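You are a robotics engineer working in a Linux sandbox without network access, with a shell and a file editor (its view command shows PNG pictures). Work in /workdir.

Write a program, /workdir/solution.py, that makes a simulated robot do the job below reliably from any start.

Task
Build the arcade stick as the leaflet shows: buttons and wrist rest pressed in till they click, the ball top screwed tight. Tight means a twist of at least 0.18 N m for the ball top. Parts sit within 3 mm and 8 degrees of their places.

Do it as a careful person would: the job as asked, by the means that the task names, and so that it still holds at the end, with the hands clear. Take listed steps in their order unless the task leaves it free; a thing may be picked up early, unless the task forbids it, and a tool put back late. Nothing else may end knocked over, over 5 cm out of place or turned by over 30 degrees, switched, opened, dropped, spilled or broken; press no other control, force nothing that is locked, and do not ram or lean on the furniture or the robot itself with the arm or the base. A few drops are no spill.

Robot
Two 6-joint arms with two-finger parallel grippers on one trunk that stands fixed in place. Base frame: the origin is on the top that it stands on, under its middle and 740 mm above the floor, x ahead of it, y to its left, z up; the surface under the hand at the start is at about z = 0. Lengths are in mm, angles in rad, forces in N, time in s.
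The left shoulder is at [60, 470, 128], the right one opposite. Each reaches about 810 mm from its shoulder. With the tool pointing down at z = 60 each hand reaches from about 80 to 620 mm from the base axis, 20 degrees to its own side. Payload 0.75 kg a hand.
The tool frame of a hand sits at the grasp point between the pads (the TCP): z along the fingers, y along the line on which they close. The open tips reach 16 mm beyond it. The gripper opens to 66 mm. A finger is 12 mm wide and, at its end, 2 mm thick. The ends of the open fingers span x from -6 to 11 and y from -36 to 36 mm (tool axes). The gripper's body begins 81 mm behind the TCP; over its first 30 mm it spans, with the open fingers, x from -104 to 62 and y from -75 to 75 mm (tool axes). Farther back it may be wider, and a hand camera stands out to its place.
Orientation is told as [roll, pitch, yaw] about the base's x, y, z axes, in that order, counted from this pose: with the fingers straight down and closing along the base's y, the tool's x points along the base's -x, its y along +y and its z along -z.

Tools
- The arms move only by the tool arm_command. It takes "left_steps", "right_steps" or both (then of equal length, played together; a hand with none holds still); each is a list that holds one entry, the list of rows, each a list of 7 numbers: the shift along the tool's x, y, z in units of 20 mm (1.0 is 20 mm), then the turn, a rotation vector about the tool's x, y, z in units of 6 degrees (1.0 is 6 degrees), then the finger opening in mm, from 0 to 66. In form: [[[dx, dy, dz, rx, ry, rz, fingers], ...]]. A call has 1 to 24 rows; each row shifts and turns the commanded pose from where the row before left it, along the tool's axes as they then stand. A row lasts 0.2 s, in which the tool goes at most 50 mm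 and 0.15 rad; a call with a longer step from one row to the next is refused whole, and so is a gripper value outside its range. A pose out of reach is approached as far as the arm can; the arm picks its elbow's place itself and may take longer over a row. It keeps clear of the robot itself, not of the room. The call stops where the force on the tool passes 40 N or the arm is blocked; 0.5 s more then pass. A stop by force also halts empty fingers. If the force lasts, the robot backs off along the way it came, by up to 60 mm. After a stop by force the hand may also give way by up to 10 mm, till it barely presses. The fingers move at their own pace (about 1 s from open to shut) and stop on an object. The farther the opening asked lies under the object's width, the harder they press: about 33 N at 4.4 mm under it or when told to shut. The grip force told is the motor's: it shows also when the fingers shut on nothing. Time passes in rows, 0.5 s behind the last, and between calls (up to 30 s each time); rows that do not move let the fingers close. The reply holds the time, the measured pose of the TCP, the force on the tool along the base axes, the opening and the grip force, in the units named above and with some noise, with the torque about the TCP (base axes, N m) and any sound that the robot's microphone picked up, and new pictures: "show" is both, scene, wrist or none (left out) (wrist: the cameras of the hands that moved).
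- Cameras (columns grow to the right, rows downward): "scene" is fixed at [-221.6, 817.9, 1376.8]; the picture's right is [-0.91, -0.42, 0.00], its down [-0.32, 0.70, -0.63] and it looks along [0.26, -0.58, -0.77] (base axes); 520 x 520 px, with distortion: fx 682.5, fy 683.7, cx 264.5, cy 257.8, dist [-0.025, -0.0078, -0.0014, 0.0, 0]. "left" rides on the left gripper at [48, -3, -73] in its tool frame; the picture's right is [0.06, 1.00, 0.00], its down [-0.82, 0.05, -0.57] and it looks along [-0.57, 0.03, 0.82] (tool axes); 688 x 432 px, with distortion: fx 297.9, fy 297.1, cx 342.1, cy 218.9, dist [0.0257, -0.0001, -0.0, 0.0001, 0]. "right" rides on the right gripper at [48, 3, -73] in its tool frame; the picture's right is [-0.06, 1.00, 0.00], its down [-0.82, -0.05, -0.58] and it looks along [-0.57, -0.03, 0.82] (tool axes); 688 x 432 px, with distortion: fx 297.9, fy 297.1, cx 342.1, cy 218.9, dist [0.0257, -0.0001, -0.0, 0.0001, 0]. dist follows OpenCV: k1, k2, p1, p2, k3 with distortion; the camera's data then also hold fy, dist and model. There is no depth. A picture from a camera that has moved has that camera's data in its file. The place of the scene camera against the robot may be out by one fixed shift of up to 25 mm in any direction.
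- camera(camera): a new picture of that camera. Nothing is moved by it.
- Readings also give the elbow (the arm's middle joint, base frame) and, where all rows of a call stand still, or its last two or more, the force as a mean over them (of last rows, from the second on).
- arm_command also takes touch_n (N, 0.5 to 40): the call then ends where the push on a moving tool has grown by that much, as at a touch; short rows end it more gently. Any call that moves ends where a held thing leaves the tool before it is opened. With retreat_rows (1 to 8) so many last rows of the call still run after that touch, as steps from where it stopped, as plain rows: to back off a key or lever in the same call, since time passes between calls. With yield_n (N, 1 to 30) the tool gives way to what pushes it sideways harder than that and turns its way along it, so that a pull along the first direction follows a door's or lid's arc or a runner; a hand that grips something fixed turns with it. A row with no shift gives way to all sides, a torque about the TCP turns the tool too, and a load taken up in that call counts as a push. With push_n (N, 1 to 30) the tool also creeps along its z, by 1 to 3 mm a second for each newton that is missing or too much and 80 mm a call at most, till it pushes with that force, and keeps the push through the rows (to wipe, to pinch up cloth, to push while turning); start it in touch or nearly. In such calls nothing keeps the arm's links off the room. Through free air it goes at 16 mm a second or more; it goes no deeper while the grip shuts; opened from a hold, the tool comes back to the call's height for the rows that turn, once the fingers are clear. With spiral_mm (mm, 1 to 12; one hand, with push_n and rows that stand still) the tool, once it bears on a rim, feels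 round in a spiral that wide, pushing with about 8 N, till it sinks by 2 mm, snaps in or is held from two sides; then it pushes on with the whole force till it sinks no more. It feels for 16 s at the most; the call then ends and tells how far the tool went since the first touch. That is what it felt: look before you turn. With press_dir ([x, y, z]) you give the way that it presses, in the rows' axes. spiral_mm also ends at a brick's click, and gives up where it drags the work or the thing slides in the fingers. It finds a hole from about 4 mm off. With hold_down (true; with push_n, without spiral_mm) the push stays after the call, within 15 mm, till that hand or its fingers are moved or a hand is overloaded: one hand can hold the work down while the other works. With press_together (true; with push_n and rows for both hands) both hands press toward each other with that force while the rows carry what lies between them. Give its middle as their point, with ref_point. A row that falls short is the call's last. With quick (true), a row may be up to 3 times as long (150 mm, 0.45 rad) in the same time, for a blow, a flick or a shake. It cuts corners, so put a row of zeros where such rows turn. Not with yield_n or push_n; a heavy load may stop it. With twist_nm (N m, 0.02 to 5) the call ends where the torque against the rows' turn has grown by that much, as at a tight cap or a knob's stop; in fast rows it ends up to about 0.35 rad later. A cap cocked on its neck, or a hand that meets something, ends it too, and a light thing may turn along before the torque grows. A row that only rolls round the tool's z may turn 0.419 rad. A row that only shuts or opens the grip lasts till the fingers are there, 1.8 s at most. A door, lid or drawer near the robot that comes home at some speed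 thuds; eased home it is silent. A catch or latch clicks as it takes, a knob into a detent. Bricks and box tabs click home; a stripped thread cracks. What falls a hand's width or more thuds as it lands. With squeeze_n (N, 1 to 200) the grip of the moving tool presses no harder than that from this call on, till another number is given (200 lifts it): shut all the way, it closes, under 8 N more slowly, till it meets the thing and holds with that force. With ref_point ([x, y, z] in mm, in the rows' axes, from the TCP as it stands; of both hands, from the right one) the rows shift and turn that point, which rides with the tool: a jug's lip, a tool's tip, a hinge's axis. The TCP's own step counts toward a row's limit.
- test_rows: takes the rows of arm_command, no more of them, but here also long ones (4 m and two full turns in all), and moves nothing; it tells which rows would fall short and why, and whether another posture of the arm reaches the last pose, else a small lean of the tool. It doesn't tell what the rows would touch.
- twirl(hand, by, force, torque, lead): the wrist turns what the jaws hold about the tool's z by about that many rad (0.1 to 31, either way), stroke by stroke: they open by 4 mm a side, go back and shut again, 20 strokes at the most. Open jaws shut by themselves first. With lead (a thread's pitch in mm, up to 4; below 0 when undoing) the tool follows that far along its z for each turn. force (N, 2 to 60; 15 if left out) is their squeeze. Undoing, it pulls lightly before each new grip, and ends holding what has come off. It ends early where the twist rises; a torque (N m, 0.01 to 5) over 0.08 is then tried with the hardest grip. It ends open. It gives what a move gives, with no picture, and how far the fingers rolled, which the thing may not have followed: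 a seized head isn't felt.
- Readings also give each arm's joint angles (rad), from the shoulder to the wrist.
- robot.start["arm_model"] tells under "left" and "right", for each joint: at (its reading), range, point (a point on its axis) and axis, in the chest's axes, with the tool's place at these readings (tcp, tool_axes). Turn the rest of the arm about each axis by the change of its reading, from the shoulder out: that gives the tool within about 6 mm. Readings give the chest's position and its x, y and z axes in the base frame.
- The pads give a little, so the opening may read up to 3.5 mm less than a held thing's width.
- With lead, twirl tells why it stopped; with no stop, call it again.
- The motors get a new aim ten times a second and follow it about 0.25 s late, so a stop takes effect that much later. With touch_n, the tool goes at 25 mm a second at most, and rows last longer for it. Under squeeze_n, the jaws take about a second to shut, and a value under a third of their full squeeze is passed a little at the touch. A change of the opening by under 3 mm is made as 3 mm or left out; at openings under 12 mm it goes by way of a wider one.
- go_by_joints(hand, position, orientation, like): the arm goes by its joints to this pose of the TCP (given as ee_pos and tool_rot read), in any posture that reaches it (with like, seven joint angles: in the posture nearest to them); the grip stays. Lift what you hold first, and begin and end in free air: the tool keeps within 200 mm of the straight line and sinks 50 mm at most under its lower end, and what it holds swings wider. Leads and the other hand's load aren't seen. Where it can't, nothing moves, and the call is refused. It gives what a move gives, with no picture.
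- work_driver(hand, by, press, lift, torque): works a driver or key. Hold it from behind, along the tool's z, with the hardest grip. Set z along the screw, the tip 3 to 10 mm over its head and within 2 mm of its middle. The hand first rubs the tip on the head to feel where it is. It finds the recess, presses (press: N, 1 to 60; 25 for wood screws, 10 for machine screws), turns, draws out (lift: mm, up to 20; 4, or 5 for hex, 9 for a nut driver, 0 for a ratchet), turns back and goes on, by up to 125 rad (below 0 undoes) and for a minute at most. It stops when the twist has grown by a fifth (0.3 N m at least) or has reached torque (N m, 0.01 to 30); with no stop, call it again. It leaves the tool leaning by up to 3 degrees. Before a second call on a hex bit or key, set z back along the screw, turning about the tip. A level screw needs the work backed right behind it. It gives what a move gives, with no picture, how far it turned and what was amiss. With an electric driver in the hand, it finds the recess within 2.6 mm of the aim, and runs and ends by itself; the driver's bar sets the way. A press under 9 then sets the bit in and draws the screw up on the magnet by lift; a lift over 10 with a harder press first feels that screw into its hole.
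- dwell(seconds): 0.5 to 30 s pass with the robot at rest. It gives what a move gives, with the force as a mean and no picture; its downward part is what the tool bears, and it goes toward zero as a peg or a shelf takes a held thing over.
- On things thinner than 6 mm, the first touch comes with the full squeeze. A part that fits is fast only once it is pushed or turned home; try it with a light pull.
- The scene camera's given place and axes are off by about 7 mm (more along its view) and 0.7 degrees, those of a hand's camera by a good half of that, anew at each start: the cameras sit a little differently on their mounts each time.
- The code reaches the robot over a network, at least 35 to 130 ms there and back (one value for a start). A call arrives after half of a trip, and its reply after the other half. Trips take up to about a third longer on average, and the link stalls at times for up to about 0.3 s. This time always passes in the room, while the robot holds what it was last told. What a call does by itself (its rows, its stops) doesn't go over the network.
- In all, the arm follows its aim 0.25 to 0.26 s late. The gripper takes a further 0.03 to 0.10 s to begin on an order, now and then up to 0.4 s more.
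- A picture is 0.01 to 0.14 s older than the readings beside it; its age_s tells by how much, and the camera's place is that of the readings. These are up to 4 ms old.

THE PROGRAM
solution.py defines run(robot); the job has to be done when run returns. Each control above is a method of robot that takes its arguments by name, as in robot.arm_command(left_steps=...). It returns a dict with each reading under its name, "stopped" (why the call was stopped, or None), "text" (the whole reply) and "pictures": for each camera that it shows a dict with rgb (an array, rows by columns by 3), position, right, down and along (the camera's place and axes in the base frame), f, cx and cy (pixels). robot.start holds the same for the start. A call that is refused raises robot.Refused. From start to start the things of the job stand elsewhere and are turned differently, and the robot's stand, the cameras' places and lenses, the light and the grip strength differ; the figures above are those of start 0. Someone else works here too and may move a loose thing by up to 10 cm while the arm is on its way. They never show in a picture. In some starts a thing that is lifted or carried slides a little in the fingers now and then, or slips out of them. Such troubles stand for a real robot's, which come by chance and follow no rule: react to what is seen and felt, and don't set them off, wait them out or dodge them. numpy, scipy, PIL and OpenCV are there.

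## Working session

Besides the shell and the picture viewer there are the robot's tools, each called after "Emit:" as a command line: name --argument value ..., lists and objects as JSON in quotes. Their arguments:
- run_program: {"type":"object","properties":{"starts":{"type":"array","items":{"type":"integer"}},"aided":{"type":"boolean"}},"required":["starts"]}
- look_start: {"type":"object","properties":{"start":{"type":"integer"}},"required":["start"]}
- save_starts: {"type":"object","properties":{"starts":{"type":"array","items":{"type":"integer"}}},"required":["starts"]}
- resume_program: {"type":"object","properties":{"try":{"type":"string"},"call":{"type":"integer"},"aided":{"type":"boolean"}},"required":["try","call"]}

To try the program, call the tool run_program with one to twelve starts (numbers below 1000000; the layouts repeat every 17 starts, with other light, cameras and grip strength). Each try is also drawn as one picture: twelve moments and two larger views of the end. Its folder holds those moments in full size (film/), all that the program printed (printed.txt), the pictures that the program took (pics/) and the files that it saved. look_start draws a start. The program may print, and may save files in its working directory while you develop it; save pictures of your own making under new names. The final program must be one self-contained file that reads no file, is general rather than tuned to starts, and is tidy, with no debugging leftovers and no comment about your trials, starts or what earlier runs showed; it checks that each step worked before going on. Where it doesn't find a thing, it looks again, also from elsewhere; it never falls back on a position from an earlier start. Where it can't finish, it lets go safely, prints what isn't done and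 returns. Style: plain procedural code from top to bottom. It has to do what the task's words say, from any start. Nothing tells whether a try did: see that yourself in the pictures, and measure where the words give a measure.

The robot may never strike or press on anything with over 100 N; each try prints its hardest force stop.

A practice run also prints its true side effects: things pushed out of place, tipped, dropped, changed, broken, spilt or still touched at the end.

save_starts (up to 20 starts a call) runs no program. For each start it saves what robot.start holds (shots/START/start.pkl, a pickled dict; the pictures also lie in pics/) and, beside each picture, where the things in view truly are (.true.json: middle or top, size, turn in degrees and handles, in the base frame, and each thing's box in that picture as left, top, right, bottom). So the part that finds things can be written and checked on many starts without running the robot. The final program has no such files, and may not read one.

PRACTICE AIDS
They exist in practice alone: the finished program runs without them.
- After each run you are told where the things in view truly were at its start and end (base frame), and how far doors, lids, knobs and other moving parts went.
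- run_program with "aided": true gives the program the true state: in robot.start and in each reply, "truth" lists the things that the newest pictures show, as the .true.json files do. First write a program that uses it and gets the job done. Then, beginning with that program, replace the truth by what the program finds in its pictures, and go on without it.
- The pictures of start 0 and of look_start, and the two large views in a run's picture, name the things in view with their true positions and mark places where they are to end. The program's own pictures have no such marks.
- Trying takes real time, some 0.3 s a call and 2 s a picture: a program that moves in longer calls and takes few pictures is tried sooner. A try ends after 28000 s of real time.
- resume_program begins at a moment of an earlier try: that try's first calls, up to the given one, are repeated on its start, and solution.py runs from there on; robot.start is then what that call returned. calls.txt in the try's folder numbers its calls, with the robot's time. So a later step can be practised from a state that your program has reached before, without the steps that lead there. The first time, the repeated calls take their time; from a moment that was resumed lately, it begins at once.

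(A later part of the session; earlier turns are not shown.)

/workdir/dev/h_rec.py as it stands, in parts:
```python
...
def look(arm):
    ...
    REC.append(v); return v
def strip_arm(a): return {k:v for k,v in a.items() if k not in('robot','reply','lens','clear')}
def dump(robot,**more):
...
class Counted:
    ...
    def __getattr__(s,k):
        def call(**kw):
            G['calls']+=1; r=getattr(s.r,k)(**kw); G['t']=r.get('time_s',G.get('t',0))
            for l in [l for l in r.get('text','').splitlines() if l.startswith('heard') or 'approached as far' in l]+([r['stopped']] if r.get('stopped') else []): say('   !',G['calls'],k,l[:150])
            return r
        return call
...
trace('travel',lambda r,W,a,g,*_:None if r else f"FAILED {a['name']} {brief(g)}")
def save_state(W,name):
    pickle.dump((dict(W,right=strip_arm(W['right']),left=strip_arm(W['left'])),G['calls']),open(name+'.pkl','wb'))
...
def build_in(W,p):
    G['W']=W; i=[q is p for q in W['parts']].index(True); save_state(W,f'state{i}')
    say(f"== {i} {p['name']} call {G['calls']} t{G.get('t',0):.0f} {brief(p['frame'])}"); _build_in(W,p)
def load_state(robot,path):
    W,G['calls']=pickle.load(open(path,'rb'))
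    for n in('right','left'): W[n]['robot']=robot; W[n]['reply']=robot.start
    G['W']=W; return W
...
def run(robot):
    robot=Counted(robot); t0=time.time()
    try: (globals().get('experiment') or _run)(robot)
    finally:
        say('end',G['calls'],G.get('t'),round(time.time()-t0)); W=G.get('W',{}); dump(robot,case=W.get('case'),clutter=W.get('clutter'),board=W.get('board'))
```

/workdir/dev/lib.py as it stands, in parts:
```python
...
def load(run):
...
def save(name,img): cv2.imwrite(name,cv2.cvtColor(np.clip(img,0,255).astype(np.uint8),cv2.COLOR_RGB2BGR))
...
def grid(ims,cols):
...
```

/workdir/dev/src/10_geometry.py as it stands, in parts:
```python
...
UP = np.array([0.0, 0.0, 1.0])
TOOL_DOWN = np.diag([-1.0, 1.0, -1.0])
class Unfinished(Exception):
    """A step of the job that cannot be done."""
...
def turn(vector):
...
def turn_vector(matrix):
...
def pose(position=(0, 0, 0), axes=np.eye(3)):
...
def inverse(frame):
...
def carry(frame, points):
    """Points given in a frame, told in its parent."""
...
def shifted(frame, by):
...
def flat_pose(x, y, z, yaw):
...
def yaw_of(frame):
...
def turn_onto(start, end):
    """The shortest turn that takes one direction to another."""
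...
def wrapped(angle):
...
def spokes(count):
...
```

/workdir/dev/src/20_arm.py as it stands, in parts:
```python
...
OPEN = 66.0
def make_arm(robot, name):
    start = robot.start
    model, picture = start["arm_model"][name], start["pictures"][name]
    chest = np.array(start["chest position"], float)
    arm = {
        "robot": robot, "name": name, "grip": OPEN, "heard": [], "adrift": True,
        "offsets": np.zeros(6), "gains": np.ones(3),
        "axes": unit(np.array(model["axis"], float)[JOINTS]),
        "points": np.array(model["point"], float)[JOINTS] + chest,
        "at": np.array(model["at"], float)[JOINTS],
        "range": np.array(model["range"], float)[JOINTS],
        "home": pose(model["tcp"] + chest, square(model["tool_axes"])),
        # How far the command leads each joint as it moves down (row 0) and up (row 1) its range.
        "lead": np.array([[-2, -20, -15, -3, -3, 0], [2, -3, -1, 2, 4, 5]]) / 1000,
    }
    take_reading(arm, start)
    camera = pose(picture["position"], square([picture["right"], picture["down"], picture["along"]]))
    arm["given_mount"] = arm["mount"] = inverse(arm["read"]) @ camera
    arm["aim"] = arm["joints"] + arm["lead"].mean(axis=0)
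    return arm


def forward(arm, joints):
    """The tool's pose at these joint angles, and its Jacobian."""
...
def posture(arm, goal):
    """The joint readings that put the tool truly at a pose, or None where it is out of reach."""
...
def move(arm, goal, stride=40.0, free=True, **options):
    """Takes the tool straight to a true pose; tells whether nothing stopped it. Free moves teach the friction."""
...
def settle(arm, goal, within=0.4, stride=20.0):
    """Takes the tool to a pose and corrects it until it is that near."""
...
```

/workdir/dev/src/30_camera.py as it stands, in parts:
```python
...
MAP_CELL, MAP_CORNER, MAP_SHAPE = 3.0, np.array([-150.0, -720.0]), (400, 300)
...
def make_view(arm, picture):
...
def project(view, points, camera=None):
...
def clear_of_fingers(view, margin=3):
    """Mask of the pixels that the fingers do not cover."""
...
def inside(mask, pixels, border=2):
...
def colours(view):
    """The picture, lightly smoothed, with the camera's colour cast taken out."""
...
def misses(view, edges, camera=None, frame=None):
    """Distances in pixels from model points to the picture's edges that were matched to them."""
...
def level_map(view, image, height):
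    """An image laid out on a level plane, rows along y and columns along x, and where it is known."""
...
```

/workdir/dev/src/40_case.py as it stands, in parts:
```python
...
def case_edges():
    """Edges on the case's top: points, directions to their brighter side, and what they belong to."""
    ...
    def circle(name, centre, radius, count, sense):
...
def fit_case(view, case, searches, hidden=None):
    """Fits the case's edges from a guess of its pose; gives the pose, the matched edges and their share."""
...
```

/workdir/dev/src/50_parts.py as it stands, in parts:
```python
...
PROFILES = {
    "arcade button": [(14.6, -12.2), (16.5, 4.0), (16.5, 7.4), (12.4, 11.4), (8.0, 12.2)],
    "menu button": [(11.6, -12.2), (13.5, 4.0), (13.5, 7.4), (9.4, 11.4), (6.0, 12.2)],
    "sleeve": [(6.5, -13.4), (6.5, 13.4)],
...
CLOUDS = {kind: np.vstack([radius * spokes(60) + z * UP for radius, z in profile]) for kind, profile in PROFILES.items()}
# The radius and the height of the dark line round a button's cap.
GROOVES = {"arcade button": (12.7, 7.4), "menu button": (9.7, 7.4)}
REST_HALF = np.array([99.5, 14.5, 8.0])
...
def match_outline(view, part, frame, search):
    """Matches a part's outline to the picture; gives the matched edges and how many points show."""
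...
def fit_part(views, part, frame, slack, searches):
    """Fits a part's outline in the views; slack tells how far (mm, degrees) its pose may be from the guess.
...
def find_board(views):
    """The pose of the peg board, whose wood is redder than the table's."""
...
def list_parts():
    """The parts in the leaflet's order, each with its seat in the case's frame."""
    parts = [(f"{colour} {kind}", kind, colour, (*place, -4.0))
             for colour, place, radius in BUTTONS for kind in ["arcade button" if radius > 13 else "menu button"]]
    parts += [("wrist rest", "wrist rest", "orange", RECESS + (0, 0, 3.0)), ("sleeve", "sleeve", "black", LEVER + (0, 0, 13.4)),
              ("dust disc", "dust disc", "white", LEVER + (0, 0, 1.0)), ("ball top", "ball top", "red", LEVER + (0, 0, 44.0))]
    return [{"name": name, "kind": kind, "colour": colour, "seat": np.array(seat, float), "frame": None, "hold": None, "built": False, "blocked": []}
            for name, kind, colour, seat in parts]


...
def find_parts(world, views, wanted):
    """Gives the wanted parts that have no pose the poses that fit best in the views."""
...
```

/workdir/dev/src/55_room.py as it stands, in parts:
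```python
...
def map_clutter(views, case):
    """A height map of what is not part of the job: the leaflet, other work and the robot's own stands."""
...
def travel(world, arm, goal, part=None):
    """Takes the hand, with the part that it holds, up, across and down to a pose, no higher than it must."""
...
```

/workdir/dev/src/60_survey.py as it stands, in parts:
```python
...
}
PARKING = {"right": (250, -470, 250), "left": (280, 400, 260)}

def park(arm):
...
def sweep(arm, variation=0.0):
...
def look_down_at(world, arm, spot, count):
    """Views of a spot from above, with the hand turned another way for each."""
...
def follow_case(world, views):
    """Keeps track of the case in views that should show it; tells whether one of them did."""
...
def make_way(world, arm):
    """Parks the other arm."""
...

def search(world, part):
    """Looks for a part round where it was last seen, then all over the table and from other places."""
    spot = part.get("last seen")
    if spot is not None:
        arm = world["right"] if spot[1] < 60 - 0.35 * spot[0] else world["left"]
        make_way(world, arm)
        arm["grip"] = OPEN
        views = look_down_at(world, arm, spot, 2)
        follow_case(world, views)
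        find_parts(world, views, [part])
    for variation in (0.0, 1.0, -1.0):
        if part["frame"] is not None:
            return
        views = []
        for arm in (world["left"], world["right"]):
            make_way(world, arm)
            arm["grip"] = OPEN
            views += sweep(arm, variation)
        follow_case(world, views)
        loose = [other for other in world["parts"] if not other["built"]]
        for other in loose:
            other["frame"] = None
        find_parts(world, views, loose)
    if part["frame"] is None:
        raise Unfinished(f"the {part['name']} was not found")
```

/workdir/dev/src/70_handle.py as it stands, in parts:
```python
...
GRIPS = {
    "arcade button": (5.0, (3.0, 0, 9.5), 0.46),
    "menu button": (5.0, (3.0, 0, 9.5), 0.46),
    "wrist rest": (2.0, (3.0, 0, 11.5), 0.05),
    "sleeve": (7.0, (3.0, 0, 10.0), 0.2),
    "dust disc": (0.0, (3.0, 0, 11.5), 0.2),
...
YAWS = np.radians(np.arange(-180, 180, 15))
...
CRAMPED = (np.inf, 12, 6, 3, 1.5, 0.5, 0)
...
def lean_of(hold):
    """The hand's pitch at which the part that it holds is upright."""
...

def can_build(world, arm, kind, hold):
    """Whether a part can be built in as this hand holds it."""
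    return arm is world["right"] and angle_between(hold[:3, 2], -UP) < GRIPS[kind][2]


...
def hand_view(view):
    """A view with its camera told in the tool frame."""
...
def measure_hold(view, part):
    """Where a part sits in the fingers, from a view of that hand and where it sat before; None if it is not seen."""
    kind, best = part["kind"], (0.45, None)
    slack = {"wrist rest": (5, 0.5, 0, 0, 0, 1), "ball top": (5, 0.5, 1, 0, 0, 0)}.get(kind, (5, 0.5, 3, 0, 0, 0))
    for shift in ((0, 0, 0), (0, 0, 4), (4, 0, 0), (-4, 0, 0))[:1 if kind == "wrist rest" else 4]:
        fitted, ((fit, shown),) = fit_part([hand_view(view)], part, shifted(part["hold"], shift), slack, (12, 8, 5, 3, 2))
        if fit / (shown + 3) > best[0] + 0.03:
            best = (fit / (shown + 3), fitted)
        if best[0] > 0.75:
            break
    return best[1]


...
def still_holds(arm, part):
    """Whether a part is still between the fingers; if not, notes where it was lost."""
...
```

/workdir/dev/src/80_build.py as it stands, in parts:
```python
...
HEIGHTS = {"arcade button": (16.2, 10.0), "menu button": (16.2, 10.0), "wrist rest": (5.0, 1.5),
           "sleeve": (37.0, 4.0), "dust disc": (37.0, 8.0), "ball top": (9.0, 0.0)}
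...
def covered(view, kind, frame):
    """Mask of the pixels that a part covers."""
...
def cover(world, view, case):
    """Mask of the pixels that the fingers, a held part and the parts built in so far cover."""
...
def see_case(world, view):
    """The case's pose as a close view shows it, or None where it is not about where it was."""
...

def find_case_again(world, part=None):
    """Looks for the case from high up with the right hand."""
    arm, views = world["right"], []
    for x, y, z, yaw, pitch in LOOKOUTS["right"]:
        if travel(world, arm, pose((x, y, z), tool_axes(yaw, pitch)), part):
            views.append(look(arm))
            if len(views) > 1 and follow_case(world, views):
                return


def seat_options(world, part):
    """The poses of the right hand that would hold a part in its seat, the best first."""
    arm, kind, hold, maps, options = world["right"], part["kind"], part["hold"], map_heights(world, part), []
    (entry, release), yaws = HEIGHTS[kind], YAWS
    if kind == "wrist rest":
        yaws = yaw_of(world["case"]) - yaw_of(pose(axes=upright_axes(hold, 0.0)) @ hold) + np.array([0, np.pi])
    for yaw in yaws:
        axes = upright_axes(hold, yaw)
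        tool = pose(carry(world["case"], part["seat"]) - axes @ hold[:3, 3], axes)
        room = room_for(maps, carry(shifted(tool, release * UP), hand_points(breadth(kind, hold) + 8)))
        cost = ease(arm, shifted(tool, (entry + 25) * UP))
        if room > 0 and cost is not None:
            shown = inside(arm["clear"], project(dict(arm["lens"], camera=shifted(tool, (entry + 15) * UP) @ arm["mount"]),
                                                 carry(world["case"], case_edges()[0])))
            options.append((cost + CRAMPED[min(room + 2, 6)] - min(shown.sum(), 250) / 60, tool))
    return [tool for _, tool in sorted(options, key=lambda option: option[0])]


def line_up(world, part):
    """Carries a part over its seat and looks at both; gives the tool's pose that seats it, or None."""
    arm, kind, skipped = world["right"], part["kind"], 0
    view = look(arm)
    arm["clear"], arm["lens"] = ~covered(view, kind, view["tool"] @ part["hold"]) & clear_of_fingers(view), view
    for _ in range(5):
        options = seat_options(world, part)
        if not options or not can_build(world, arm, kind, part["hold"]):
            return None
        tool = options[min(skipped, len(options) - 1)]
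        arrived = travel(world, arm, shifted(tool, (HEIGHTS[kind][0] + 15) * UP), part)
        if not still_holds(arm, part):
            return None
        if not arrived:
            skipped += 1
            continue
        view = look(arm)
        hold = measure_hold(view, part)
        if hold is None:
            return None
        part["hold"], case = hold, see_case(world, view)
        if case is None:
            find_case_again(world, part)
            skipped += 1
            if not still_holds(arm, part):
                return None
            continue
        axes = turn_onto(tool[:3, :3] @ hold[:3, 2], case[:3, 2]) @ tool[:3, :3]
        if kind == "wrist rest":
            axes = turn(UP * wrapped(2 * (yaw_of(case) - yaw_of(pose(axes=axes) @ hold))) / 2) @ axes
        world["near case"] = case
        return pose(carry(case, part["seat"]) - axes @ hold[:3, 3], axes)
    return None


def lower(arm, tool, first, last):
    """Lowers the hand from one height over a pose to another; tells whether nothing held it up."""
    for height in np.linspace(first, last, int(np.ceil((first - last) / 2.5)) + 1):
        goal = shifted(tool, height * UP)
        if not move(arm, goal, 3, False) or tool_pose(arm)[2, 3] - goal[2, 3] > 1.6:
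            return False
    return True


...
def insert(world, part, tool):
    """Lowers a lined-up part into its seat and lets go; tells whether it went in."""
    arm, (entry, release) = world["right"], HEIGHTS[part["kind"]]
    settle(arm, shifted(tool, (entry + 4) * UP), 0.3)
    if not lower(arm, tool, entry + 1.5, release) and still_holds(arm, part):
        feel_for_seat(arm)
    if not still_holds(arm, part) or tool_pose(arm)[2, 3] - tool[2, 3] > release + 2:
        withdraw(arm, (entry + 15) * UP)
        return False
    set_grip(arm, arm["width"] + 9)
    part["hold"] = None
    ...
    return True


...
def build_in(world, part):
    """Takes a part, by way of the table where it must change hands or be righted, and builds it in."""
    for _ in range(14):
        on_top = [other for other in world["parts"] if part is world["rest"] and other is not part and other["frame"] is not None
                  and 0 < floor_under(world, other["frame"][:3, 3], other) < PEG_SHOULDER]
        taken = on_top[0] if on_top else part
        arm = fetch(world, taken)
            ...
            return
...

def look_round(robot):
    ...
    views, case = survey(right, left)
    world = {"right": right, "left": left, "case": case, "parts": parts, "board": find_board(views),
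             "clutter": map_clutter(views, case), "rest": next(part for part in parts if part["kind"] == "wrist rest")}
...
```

View /tmp/a.png

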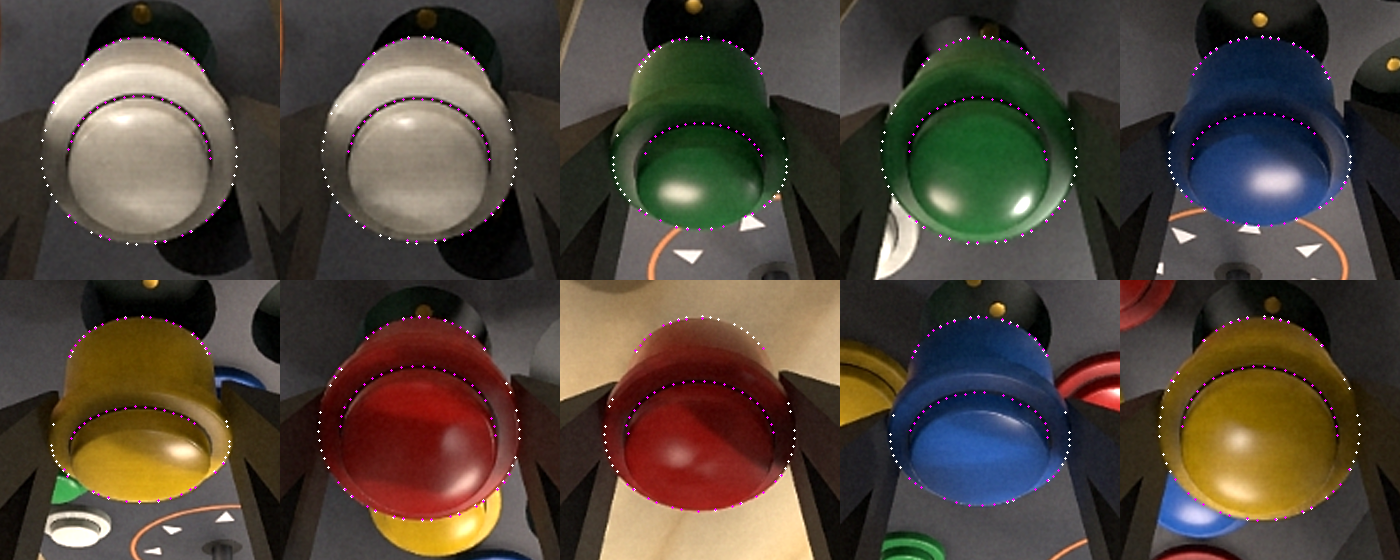

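```bash
cd /workdir && cat > dev/t6.py <<'E'
exec(open('/workdir/dev/lib.py').read())
L=load('018_start3'); V=L['views']
I=(22,26,31,35,39,43,47,59,63)
true_case=flat_pose(310,-150,50,np.radians(-90)); C={}
for i in I:
    v=V[i]; W={'case':v['case'],'parts':v['parts']}; C[i]=see_case(W,v)
def go():
  tot=0;lean=[];dz=[]
  for i in I:
    v=V[i]; p=[p for p in v['parts'] if p['hold'] is not None][0]; hv=hand_view(v)
    f2,c2=fit_part([hv],p,p['hold'],(5,0.5,3,0,5,0),(12,8,5,3,2))
    e=misses(hv,match_outline(hv,p,f2,2)[0],frame=f2); tot+=np.minimum(e**2,1.5).mean(); lean.append(np.degrees(lean_of(f2)-lean_of(p['hold'])))
    m=carry(true_case@inverse(C[i]),(v['tool']@f2)[:3,3]); t=min([t for t in v['truth'] if 'button' in t['name']],key=lambda t:np.linalg.norm(t['centre']-m))
    dz.append(v['tool'][:3,:3].T@(m-t['centre']))
  return round(tot/len(I),3),np.round(np.mean(lean),1),np.round(np.std(lean),1),np.mean(dz,0),np.std(dz,0)
for rb,rg,rf in product((14.2,14.4,14.6),(12.9,13.1),(16.2,16.5)):
    for k,d in (('arcade button',0),('menu button',3)):
        GROOVES[k]=(rg-d,7.4); pr=[(rb-d,-12.2),(rf-d,4.0),(rf-d,7.4),(12.4-d,11.4),(8.0-d*2/3,12.2)]
        CLOUDS[k]=np.vstack([r*spokes(60)+z*UP for r,z in pr])
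    print(rb,rg,rf,*go())
E
python3 dev/t6.py
```

```text
14.2 12.9 16.2 0.165 -0.6 0.7 [-0.8 -0.1  0.9] [0.5 0.4 0.8]
14.2 12.9 16.5 0.139 -0.7 0.7 [-0.9 -0.1  1.3] [0.4 0.4 0.6]
14.2 13.1 16.2 0.181 -1.2 0.7 [-0.9 -0.1  1. ] [0.5 0.4 0.7]
14.2 13.1 16.5 0.158 -1.3 0.7 [-1.  -0.1  1.5] [0.4 0.4 0.5]
14.4 12.9 16.2 0.153 -0.1 0.7 [-1.  -0.1  1.2] [0.5 0.4 0.8]
14.4 12.9 16.5 0.139 -0.3 0.7 [-1.1 -0.2  1.6] [0.4 0.4 0.6]
14.4 13.1 16.2 0.165 -0.7 0.6 [-1.1 -0.1  1.3] [0.5 0.4 0.8]
14.4 13.1 16.5 0.147 -0.9 0.7 [-1.3 -0.2  1.8] [0.4 0.4 0.5]
14.6 12.9 16.2 0.16 0.4 0.6 [-1.2 -0.1  1.5] [0.5 0.4 0.9]
14.6 12.9 16.5 0.153 0.2 0.6 [-1.4 -0.2  2. ] [0.5 0.4 0.6]
14.6 13.1 16.2 0.159 -0.2 0.6 [-1.3 -0.2  1.6] [0.5 0.4 0.8]
14.6 13.1 16.5 0.136 -0.4 0.6 [-1.5 -0.2  2.1] [0.4 0.4 0.5]
```

```bash
cd /workdir && python3 - <<'E'
def sub(f,a,b,n=1):
    s=open(f).read(); assert a in s,(f,a); open(f,'w').write(s.replace(a,b) if n==0 else s.replace(a,b,n))
f='dev/src/50_parts.py'
sub(f,'(12.7, 7.4), "menu button": (9.7, 7.4)','(12.8, 7.4), "menu button": (9.8, 7.4)')
sub(f,'[(14.6, -12.2), (16.5, 4.0), (16.5, 7.4),','[(14.3, -12.2), (16.4, 4.0), (16.4, 7.4),')
sub(f,'[(11.6, -12.2), (13.5, 4.0), (13.5, 7.4),','[(11.3, -12.2), (13.4, 4.0), (13.4, 7.4),')
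f='dev/src/70_handle.py'
sub(f,'.get(kind, (5, 0.5, 3, 0, 0, 0))','.get(kind, (5, 0.5, 2, 0, 4, 0))')
f='dev/src/80_build.py'
s=open(f).read()
s=s[:s.index('def find_case_again')]+s[s.index('def seat_options'):]
s=s[:s.index('def line_up')]+'''def line_up(world, part):
    """Carries a part over its seat and looks at both; gives the tool's pose that seats it, or None."""
    arm, kind, unseen = world["right"], part["kind"], 0
    # The wrist rest would hide its recess, so it is held beside the case for the look.
    aside = -55 * world["case"][:3, 1] * (kind == "wrist rest")
    for attempt in range(4):
        options = seat_options(world, part)
        if not options:
            return None
        tool = options[min(2 * attempt, len(options) - 1)]
        arrived = travel(world, arm, shifted(tool, (HEIGHTS[kind][0] + 15 + 25 * unseen) * UP + aside), part)
        if not still_holds(arm, part):
            return None
        if not arrived:
            continue
        view = look(arm)
        hold = measure_hold(view, part)
        if hold is None:
            return None
        part["hold"], case = hold, see_case(world, view)
        if not can_build(world, arm, kind, hold, 0.06):
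            return None
        if case is not None:
            axes = turn_onto(tool[:3, :3] @ hold[:3, 2], UP) @ tool[:3, :3]
            if kind == "wrist rest":
                axes = turn(UP * wrapped(2 * (yaw_of(case) - yaw_of(pose(axes=axes) @ hold))) / 2) @ axes
            world["case close by"] = case
            return pose(carry(case, part["seat"]) - axes @ hold[:3, 3], axes)
        unseen += 1
        if unseen == 2:
            world["case lost"] = True
            return None
    return None


'''+s[s.index('def lower('):]
s=s.replace('world["near case"]','world["case close by"]')
s=s.replace('''            shown = inside(arm["clear"], project(dict(arm["lens"], camera=shifted(tool, (entry + 15) * UP) @ arm["mount"]),
                                                 carry(world["case"], case_edges()[0])))
            options.append((cost + CRAMPED[min(room + 2, 6)] - min(shown.sum(), 250) / 60, tool))''',
'''            shown = inside(clear, project(view, carry(world["case"], points), shifted(tool, (entry + 15) * UP) @ arm["mount"]))
            options.append((cost + CRAMPED[min(room + 2, 6)] - min(shown.sum(), 180) / 45, tool))''')
s=s.replace('''    (entry, release), yaws = HEIGHTS[kind], YAWS
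''','''    (entry, release), yaws, view = HEIGHTS[kind], YAWS, make_view(arm, arm["lens"])
    clear = clear_of_fingers(view) & ~covered(view, kind, view["tool"] @ hold)
    points, _, names = case_edges()
    points = points[~np.isin(names, [other["edges"] for other in world["parts"] if other["built"]])]
''')
s=s.replace('''    settle(arm, shifted(tool, (entry + 4) * UP), 0.3)
''','''    move(arm, shifted(tool, (entry + 12) * UP), 15)
    settle(arm, shifted(tool, (entry + 4) * UP), 0.3)
''')
s=s.replace('''    for _ in range(14):
''','''    for _ in range(14):
        if world["case lost"]:
            find_case_again(world)
''')
s=s.replace('"parts": parts, "board"','"case lost": False, "parts": parts, "board"')
open(f,'w').write(s)
sub('dev/src/70_handle.py','''def can_build(world, arm, kind, hold):''','''def can_build(world, arm, kind, hold, allowance=0.0):''')
sub('dev/src/70_handle.py','''< GRIPS[kind][2]''','''< GRIPS[kind][2] + allowance''')
sub('dev/src/20_arm.py','''"heard": [], "adrift": True,''','''"heard": [], "adrift": True, "lens": picture,''')
sub('dev/src/50_parts.py','''"hold": None, "built": False, "blocked": []}
            for name, kind, colour, seat in parts]''','''"hold": None, "built": False, "blocked": [],
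             "edges": f"hole {index}" if "button" in kind else "recess" if kind == "wrist rest" else ""}
            for index, (name, kind, colour, seat) in enumerate(parts)]''')
f='dev/src/60_survey.py'
s=open(f).read()
s=s[:s.index('def search(')]+'''def look_all_over(world, variation):
    """Finds the case and the loose parts afresh with both hands; tells whether the case was seen."""
    views = []
    for arm in (world["left"], world["right"]):
        make_way(world, arm)
        arm["grip"] = OPEN
        views += sweep(arm, variation)
    seen = follow_case(world, views[::-1])
    world["board"] = find_board(views)
    loose = [part for part in world["parts"] if not part["built"]]
    for part in loose:
        part["frame"], part["blocked"] = None, []
    find_parts(world, views, loose)
    return seen


def find_case_again(world):
    """Looks for a case that is no longer where it was."""
    if not any(look_all_over(world, variation) for variation in VARIATIONS):
        raise Unfinished("the case was not found again")
    world["case lost"] = False


def search(world, part):
    """Looks for a part round where it was last seen, then all over the table and from other places."""
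    spot = part.get("last seen")
    if spot is not None:
        arm = world["right"] if spot[1] < 60 - 0.35 * spot[0] else world["left"]
        make_way(world, arm)
        arm["grip"] = OPEN
        views = look_down_at(world, arm, spot, 2)
        follow_case(world, views)
        find_parts(world, views, [part])
    for variation in VARIATIONS:
        if part["frame"] is None:
            look_all_over(world, variation)
    if part["frame"] is None:
        raise Unfinished(f"the {part['name']} was not found")


'''
s=s.replace('PARKING = {','VARIATIONS = (0.0, 1.0, -1.0)\nPARKING = {')
open(f,'w').write(s)
f='dev/h_rec.py'
sub(f,"not in('robot','reply','lens','clear')","not in('robot','reply')")
sub(f,"G['calls']+=1; r=","G['calls']+=1\n            if G['calls']-G.get('since',0)>G.get('limit',260): raise KeyError('too many calls')\n            r=")
sub(f,"    G['W']=W; i=[","    G['W']=W; G['since']=G['calls']; i=[")
sub(f,"W,G['calls']=pickle.load(open(path,'rb'))","W,G['calls']=pickle.load(open(path,'rb')); G['since']=G['calls']")
sub(f,"dump(robot,case=","dump(robot,moves=MOVES,case=")
sub(f,"def save_state(","""MOVES=[]
_send=send
def send(arm,rows,**o):
    q=arm['joints'].copy(); aim=arm['aim'].copy(); ad=arm['adrift']; ok=_send(arm,rows,**o)
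    MOVES.append(dict(arm=arm['name'],q0=q,aim=aim,q1=arm['joints'].copy(),o=o,n=len(rows),ok=ok,adrift=ad,call=G['calls'],F=arm['force'],goal=G.pop('goal',None),by=[f.name for f in traceback.extract_stack()[-4:-1]],lead=arm['lead'].copy()))
    return ok
_aim_for=aim_for
def aim_for(arm,goal): G['goal']=goal; return _aim_for(arm,goal)
def save_state(""")
E
cat > dev/h_y.py <<'E'
def experiment(robot):
    W=load_state(robot,'/workdir/runs/018_start3/state8.pkl'); W['case lost']=False
    L=pickle.load(open('/workdir/shots/3/start.pkl','rb'))
    for n in('right','left'): W[n]['lens']=L['pictures'][n]
    for p,q in zip(W['parts'],list_parts()): p['edges']=q['edges']
    for p in W['parts'][8:]: build_in(W,p)
    park(W['right'])
E
sed -i "s/G.get('limit',260)/G.get('limit',160)/" dev/h_rec.py; dev/build.sh dev/h_rec.py dev/h_y.py
```

```text
(no output)
```

Emit:
resume_program --try "018_start3" --call 448 --aided true

```text
start 3: the program crashed; ended at 893 s after 160 calls; force stops 0; side effects: arcade rest is still touched; picture: runs/019_start3/film.png
truly, at the start (base frame, mm): arcade stick case middle [310.0, -150.0, 44.0], turned -90.0 degrees; lever sleeve middle [488.0, -171.0, 13.0], turned 124.0 degrees; dust disc middle [312.0, -372.0, 28.0], turned -110.0 degrees; arcade button middle [448.0, 20.0, 12.0], turned -73.0 degrees; arcade button middle [154.0, -133.0, 12.0], turned -10.0 degrees; arcade button middle [160.0, -19.0, 12.0], turned -60.0 degrees; arcade button middle [346.0, 39.0, 12.0], turned -177.0 degrees; arcade button middle [295.0, 115.0, 12.0], turned 42.0 degrees; arcade button middle [377.0, 109.0, 12.0], turned 118.0 degrees; menu button middle [439.0, -54.0, 12.0], turned 1.0 degrees; menu button middle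 [146.0, 138.0, 12.0], turned -163.0 degrees; wrist rest middle [459.0, -252.0, 8.0], turned -95.0 degrees; ball top middle [433.0, -196.0, 17.0], turned -111.0 degrees; solid state drive middle [325.0, 232.0, 54.0], turned -90.0 degrees; solid state drive middle [325.0, 275.0, 54.0], turned -90.0 degrees; peg holder middle [312.0, -372.0, 17.0], turned -110.0 degrees
truly, at the end (base frame, mm): arcade stick case middle [310.0, -150.0, 44.0], turned -90.0 degrees; lever sleeve middle [488.0, -171.0, 13.0], turned 124.0 degrees; dust disc middle [312.0, -372.0, 28.0], turned -110.0 degrees; arcade button middle [302.0, -199.0, 46.0], turned -62.0 degrees; arcade button middle [302.0, -236.0, 46.0], turned 81.0 degrees; arcade button middle [340.0, -241.0, 46.0], turned 10.0 degrees; arcade button middle [288.0, -164.0, 46.0], turned 19.0 degrees; arcade button middle [326.0, -170.0, 46.0], turned 89.0 degrees; arcade button middle [340.0, -204.0, 46.0], turned 144.0 degrees; menu button middle [377.0, -105.0, 46.0], turned 79.0 degrees; menu button middle [377.0, -142.0, 46.0], turned -147.0 degrees; wrist rest middle [113.0, -169.0, 38.0], turned -121.0 degrees; ball top middle [431.0, -197.0, 16.0], turned -113.0 degrees; memory bar middle [285.0, 405.0, 31.0], turned -90.0 degrees; memory bar middle [285.0, 365.0, 31.0], turned -90.0 degrees; thumb nut middle [277.0, 318.0, 29.0], turned -90.0 degrees
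ely [ 113.5 -169.1    8. ]z[-0.0, -0.0, 1.0]
 608/v34 pick True w26.9 [ 2.9  0.  13.6]z[0.0, 0.0, -1.0]
end 609 892.7 102
Traceback (most recent call last):
  File "solution.py", line 1852, in run
    try: (globals().get('experiment') or _run)(robot)
         ~~~~~~~~~~~~~~~~~~~~~~~~~~~~~~~~~~~~~^^^^^^^
  File "solution.py", line 1860, in experiment
    for p in W['parts'][8:]: build_in(W,p)
                             ~~~~~~~~^^^^^
  File "solution.py", line 1844, in build_in
    say(f"== {i} {p['name']} call {G['calls']} t{G.get('t',0):.0f} {brief(p['frame'])}"); _build_in(W,p)
                                                                                          ~~~~~~~~~^^^^^
  File "solution.py", line 1730, in build_in
    if taken is part and can_build(world, arm, part["kind"], part["hold"]) and install(world, part):
                                                                               ~~~~~~~^^^^^^^^^^^^^
  File "solution.py", line 1706, in install
    tool = line_up(world, part)
  File "solution.py", line 1616, in line_up
    arrived = travel(world, arm, shifted(tool, (HEIGHTS[kind][0] + 15 + 25 * unseen) * UP + aside), part)
  File "solution.py", line 1818, in g
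    r=f(*a,**k); s=brief(r) if show is None else show(r,*a)
  File "solution.py", line 1047, in travel
    if not np.allclose(stop, start, atol=0.01) and not move(arm, stop, 20.0 if stop is goal else 35.0):
                                                       ~~~~^^^^^^^^^^^^^^^^^^^^^^^^^^^^^^^^^^^^^^^^^^^
  File "solution.py", line 240, in move
    if not send(arm, rows + still_rows(arm, 1), **options):
           ~~~~^^^^^^^^^^^^^^^^^^^^^^^^^^^^^^^^^^^^^^^^^^^
  File "solution.py", line 1834, in send
    q=arm['joints'].copy(); aim=arm['aim'].copy(); ad=arm['adrift']; ok=_send(arm,rows,**o)
                                                                        ~~~~~^^^^^^^^^^^^^^
  File "solution.py", line 211, in send
    reply = arm["robot"].arm_command(**{arm["name"] + "_steps": [rows[first:first + 24]]}, **options)
  File "solution.py", line 1803, in call
    if G['calls']-G.get('since',0)>G.get('limit',160): raise KeyError('too many calls')
                                                       ^^^^^^^^^^^^^^^^^^^^^^^^^^^^^^^^
KeyError: 'too many calls'
```

```bash
cd /workdir; head -24 runs/019_start3/printed.txt | cut -c1-200; cat > dev/t6.py <<'E'
exec(open('/workdir/dev/lib.py').read())
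L=load('019_start3'); V=L['views']
def show_case(v):
    W={'case':v['case'],'parts':v['parts']}; hid=cover(W,v,v['case'])
    cs,e,share=fit_case(v,v['case'],(12,8,5,3,2,2),hid); im=v['picture']['rgb'].copy(); im[hid]//=2
    for q in project(v,carry(cs,case_edges()[0])): cv2.circle(im,tuple(np.round(q).astype(int).tolist()),1,(255,255,255),-1)
    for q in e[1]: cv2.circle(im,tuple(np.round(q).astype(int).tolist()),2,(255,0,255),-1)
    print(v['n'],len(e[0]),round(share,2),(cs-v['case'])[:3,3],np.degrees(turn_vector(cs[:3,:3]@v['case'][:3,:3].T)))
    return im
save('/tmp/a.png',grid([show_case(v) for v in V if v['by']=='line_up'][:2],2))
E
python3 dev/t6.py
```

```text
== 8 wrist rest call 448 t0 [ 458.4 -250.5    8. ]z[0.0, 0.0, 1.0]
 448/v-1 plan_grasp right [ 0.  0. 85.] 49.00
 451/v0 look_closely [ 459.8 -253.     8. ]z[0.0, 0.0, 1.0]
 461/v0 pick True w26.9 [ 2.7  0.  13.9]z[-0.0, -0.0, -1.0]
 465/v1 measure_hold [ 3.2 -0.5 13.9]z[-0.0, -0.0, -1.0]
 465/v1 see_case None
 467/v2 measure_hold [ 3.3 -0.6 13.9]z[-0.0, -0.0, -1.0]
 467/v2 see_case None
 468/v3 measure_hold [ 3.3 -0.6 13.9]z[-0.0, -0.0, -1.0]
 468/v3 plan_setting [ 113.3 -140.8   22.2]z[0.0, 0.0, -1.0]
   ! 476 arm_command stopped in row 9 (right hand): the arm was blocked (upper arm on something outside); the commanded pose is now the measured one
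 478/v3 travel FAILED right [ 250. -470.  250.]z[0.0, 0.0, -1.0]
   ! 479 arm_command stopped in row 3 (right hand): the arm was blocked; the commanded pose is now the measured one
 500/v13 follow_case True
 500/v13 find_case_again None
 500/v13 plan_grasp right [ 0.  0. 90.] 49.00
 502/v14 look_closely [ 112.9 -139.4    8. ]z[0.0, 0.0, 1.0]
 507/v14 pick False w48.7 None
 507/v14 plan_grasp right [  0.   9. -90.] 49.00
 509/v15 look_closely [ 112.7 -142.9    8. ]z[0.0, 0.0, 1.0]
 519/v15 pick True w26.9 [ 1.4  0.  15.2]z[0.16, 0.0, -0.99]
 520/v16 measure_hold [ 0.  -0.1 15.2]z[0.16, 0.0, -0.99]
 520/v16 plan_setting [ 115.2 -141.9   23.3]z[-0.08, -0.13, -0.99]
 528/v16 plan_grasp right [ 0.  0. 60.] 49.00
1 29 0.97 [0.9 0.5 0. ] [0.3 0.3 0.1]
2 24 1.0 [0.9 0.3 0.3] [ 0.4 -0.1  0.1]
18 27 0.93 [ 0.9  0.5 -0.2] [0.2 0.4 0.1]
19 24 1.0 [ 0.4 -0.1  0.5] [ 0.  -0.2 -0.1]
```

View /tmp/a.png

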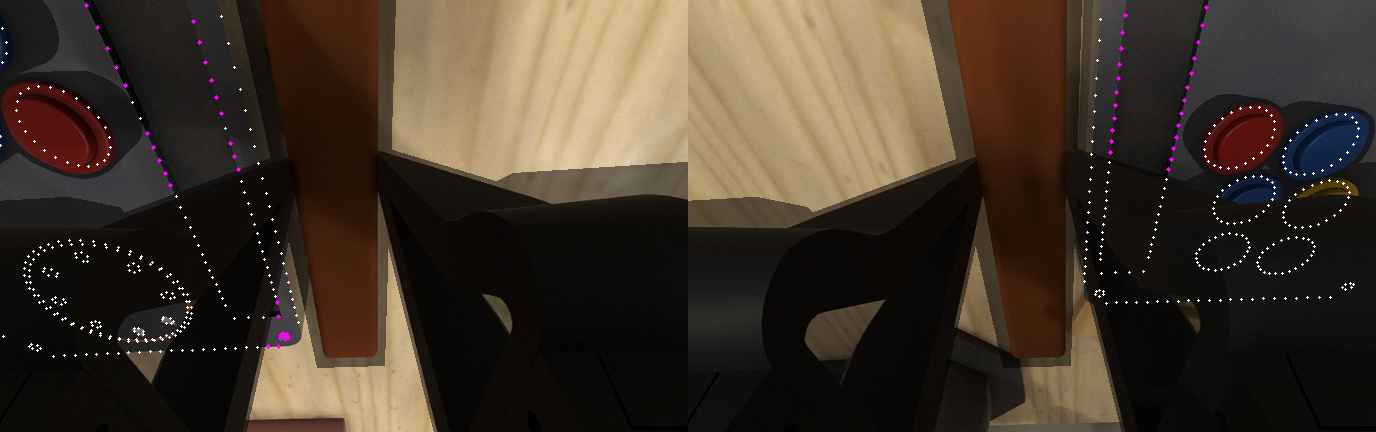

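```bash
cd /workdir && cat > dev/t6.py <<'E'
exec(open('/workdir/dev/lib.py').read())
np.set_printoptions(precision=2)
L=load('019_start3'); M=L['moves']; R=L['arms']['right']
for m in M:
    if 474<=m['call']<=481: print(m['call'],m['arm'],m['by'],m['ok'],m['q0'],m['q1'],forward(R,m['q1'])[0][:3,3].round(),m['F'])
print(R['points'],R['axes'],R['at'],R['home'][:3,3])
for z in (20,70,150,250,330):
    print(z,[ (r,None if (j:=posture(R,pose((60+r,-470,z),TOOL_DOWN))) is None else j[1].round(2).item()) for r in (120,160,190,230,270,320)])
print(min(m['q1'][1] for m in M), min(v['joints'][1] for v in load('018_start3')['views']))
E
python3 dev/t6.py; ls runs/019_start3/film | head -20
```

```text
474 right ['build_in', 'set_down', 'set_grip'] True [ 1.38  0.14  2.12  0.07  0.89 -0.23] [ 1.38  0.14  2.12  0.07  0.88 -0.24] [ 112. -144.   24.] [-0.1   0.19  1.18]
475 right ['set_down', 'withdraw', 'move'] True [ 1.38  0.14  2.12  0.07  0.88 -0.24] [ 1.38  0.05  2.06  0.07  1.04 -0.23] [ 112. -145.   70.] [ 0.2  1.6 -1.8]
476 right ['g', 'travel', 'move'] False [ 1.38  0.05  2.06  0.07  1.04 -0.23] [ 0.8  -0.53  2.25  0.05  1.44  0.09] [ 187. -324.  174.] [-1.1 -0.5 -0.9]
477 right ['travel', 'withdraw', 'move'] True [ 0.8  -0.53  2.25  0.05  1.44  0.09] [ 0.79 -0.53  2.16  0.06  1.53  0.08] [ 189. -322.  201.] [ 4.4  4.9 -2.5]
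479 right ['make_way', 'park', 'move'] False [ 0.79 -0.53  2.16  0.06  1.52  0.07] [ 0.67 -0.56  2.16  0.06  1.56  0.06] [ 199. -344.  206.] [-0.7 -0.8  0.4]
480 left ['look_all_over', 'sweep', 'move'] True [ 0.31 -0.43  1.88  0.02  1.67  0.27] [0.77 0.09 1.36 0.08 2.03 0.15] [ 278. -238.  271.] [-2.8  2.8 -2.6]
[[  60.2 -470.    79.9]
 [  60.2 -470.   127.9]
 [ 111.5 -428.   426.5]
 [ 266.3 -301.3  429.2]
 [ 343.7 -238.   430.5]
 [ 342.3 -238.8  325.8]] [[ 0.    0.    1.  ]
 [-0.63  0.77  0.  ]
 [-0.63  0.77  0.  ]
 [ 0.77  0.63  0.01]
 [-0.63  0.77  0.  ]
 [-0.01 -0.01 -1.  ]] [0.69 0.02 1.53 0.   1.6  0.68] [ 341.1 -239.5  230.8]
20 [(120, -0.57), (160, -0.39), (190, -0.27), (230, -0.14), (270, -0.03), (320, 0.11)]
70 [(120, -0.73), (160, -0.54), (190, -0.42), (230, -0.28), (270, -0.15), (320, 0.01)]
150 [(120, -0.83), (160, -0.66), (190, -0.55), (230, -0.4), (270, -0.27), (320, -0.1)]
250 [(120, -0.8), (160, -0.67), (190, -0.57), (230, -0.43), (270, -0.3), (320, -0.14)]
330 [(120, None), (160, -0.59), (190, -0.5), (230, -0.38), (270, -0.25), (320, -0.09)]
-0.5690171524833122 -0.4598384075953984
00_0s.png
01_43s.png
02_77s.png
03_123s.png
04_155s.png
05_221s.png
06_277s.png
07_383s.png
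08_475s.png
09_652s.png
10_766s.png
11_893s.png
```

View /workdir/runs/019_start3/film.png

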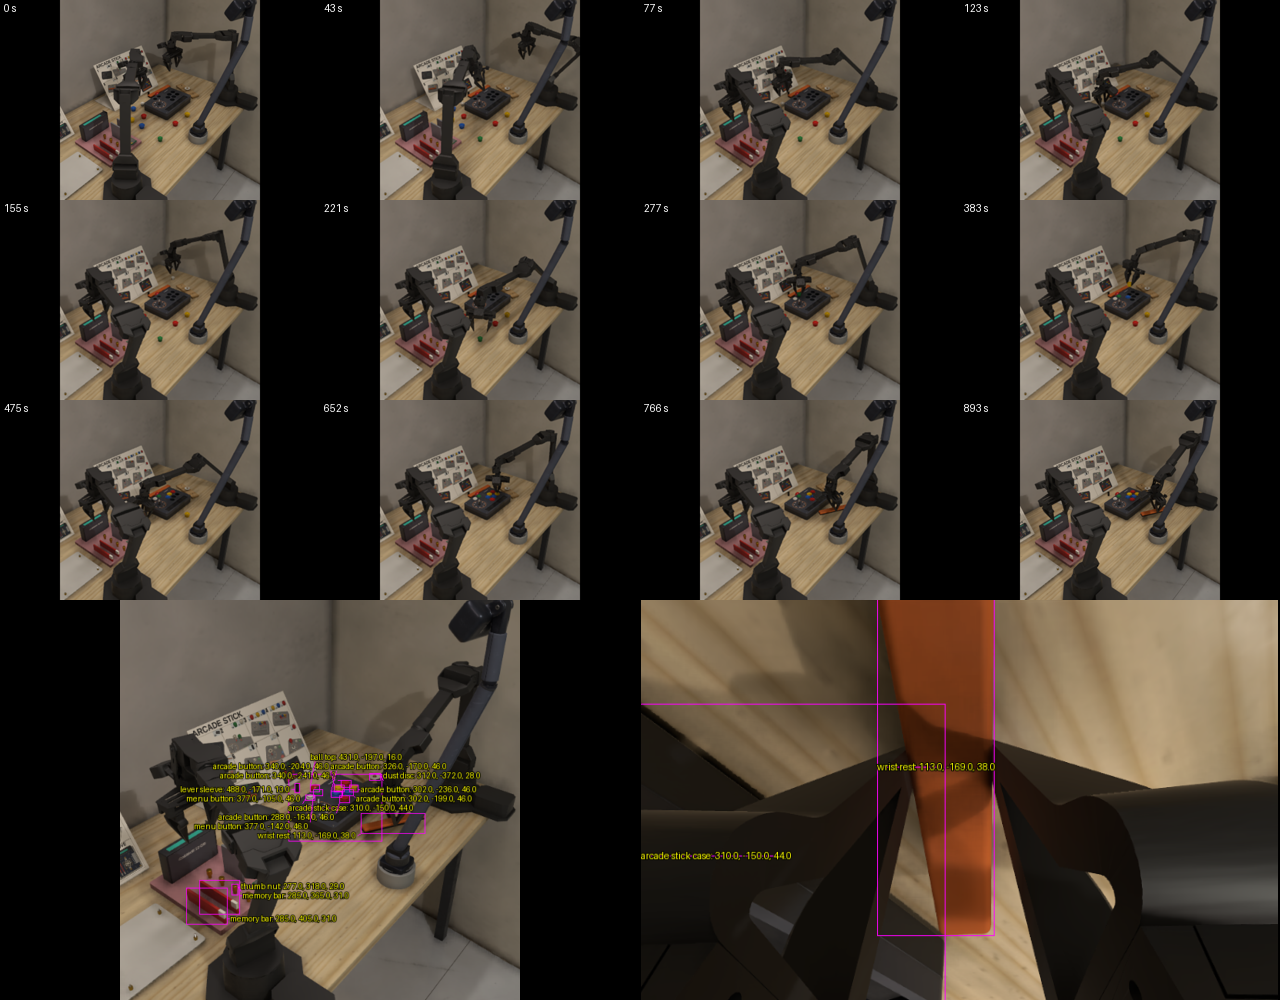

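```bash
cd /workdir && cat > dev/t6.py <<'E'
exec(open('/workdir/dev/lib.py').read())
ims=[]
def elbow(arm,q):
    p=arm['points']; a=arm['axes']; d=q-arm['at']
    return p[1]+turn(a[0]*d[0])@turn(a[1]*d[1])@(p[2]-p[1])
for r in ['012_start%d'%i for i in (1,3,5,8,12,14)]+['011_start0','011_start4']:
    L=load(r); V=L['views']; acc=np.zeros((*MAP_SHAPE,3)); n=np.zeros(MAP_SHAPE)
    for v in V:
        im,k=level_map(v,colours(v),0); acc+=im*k[...,None]; n+=k
    im=acc/np.maximum(n,1)[...,None]; cl=map_clutter(V,L['case']); im[...,2]+=np.minimum(cl,120)*0.8
    for y in (-600,-500): im[int((y+720)/3)]=255
    ims.append(im)
    print(r,[round(min(elbow(v['arm'],v['joints'])[1] for v in V if v['arm']['name']=='right'))], L['arms']['right']['points'][1])
save('/tmp/a.png',grid(ims,4))
L=load('019_start3'); R=L['arms']['right']
print([elbow(R,m['q1']) for m in L['moves'] if not m['ok']])
E
python3 dev/t6.py
```

```text
012_start1 [-520] [  60.  -469.9  128. ]
012_start3 [-523] [  60.2 -470.   127.9]
012_start5 [-525] [  60.  -470.1  127.9]
012_start8 [-523] [  59.8 -470.   128.1]
012_start12 [-524] [  60. -470.  128.]
012_start14 [-521] [  60.  -469.9  128. ]
011_start0 [-615] [  60.  -470.1  128.1]
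011_start4 [-514] [  60.  -470.   127.9]
[array([ -10.4, -542.4,  416.6]), array([ -26.1, -538.4,  413.3]), array([  -8.7, -543.3,  416.8]), array([ -28.2, -537.9,  412.7])]
```

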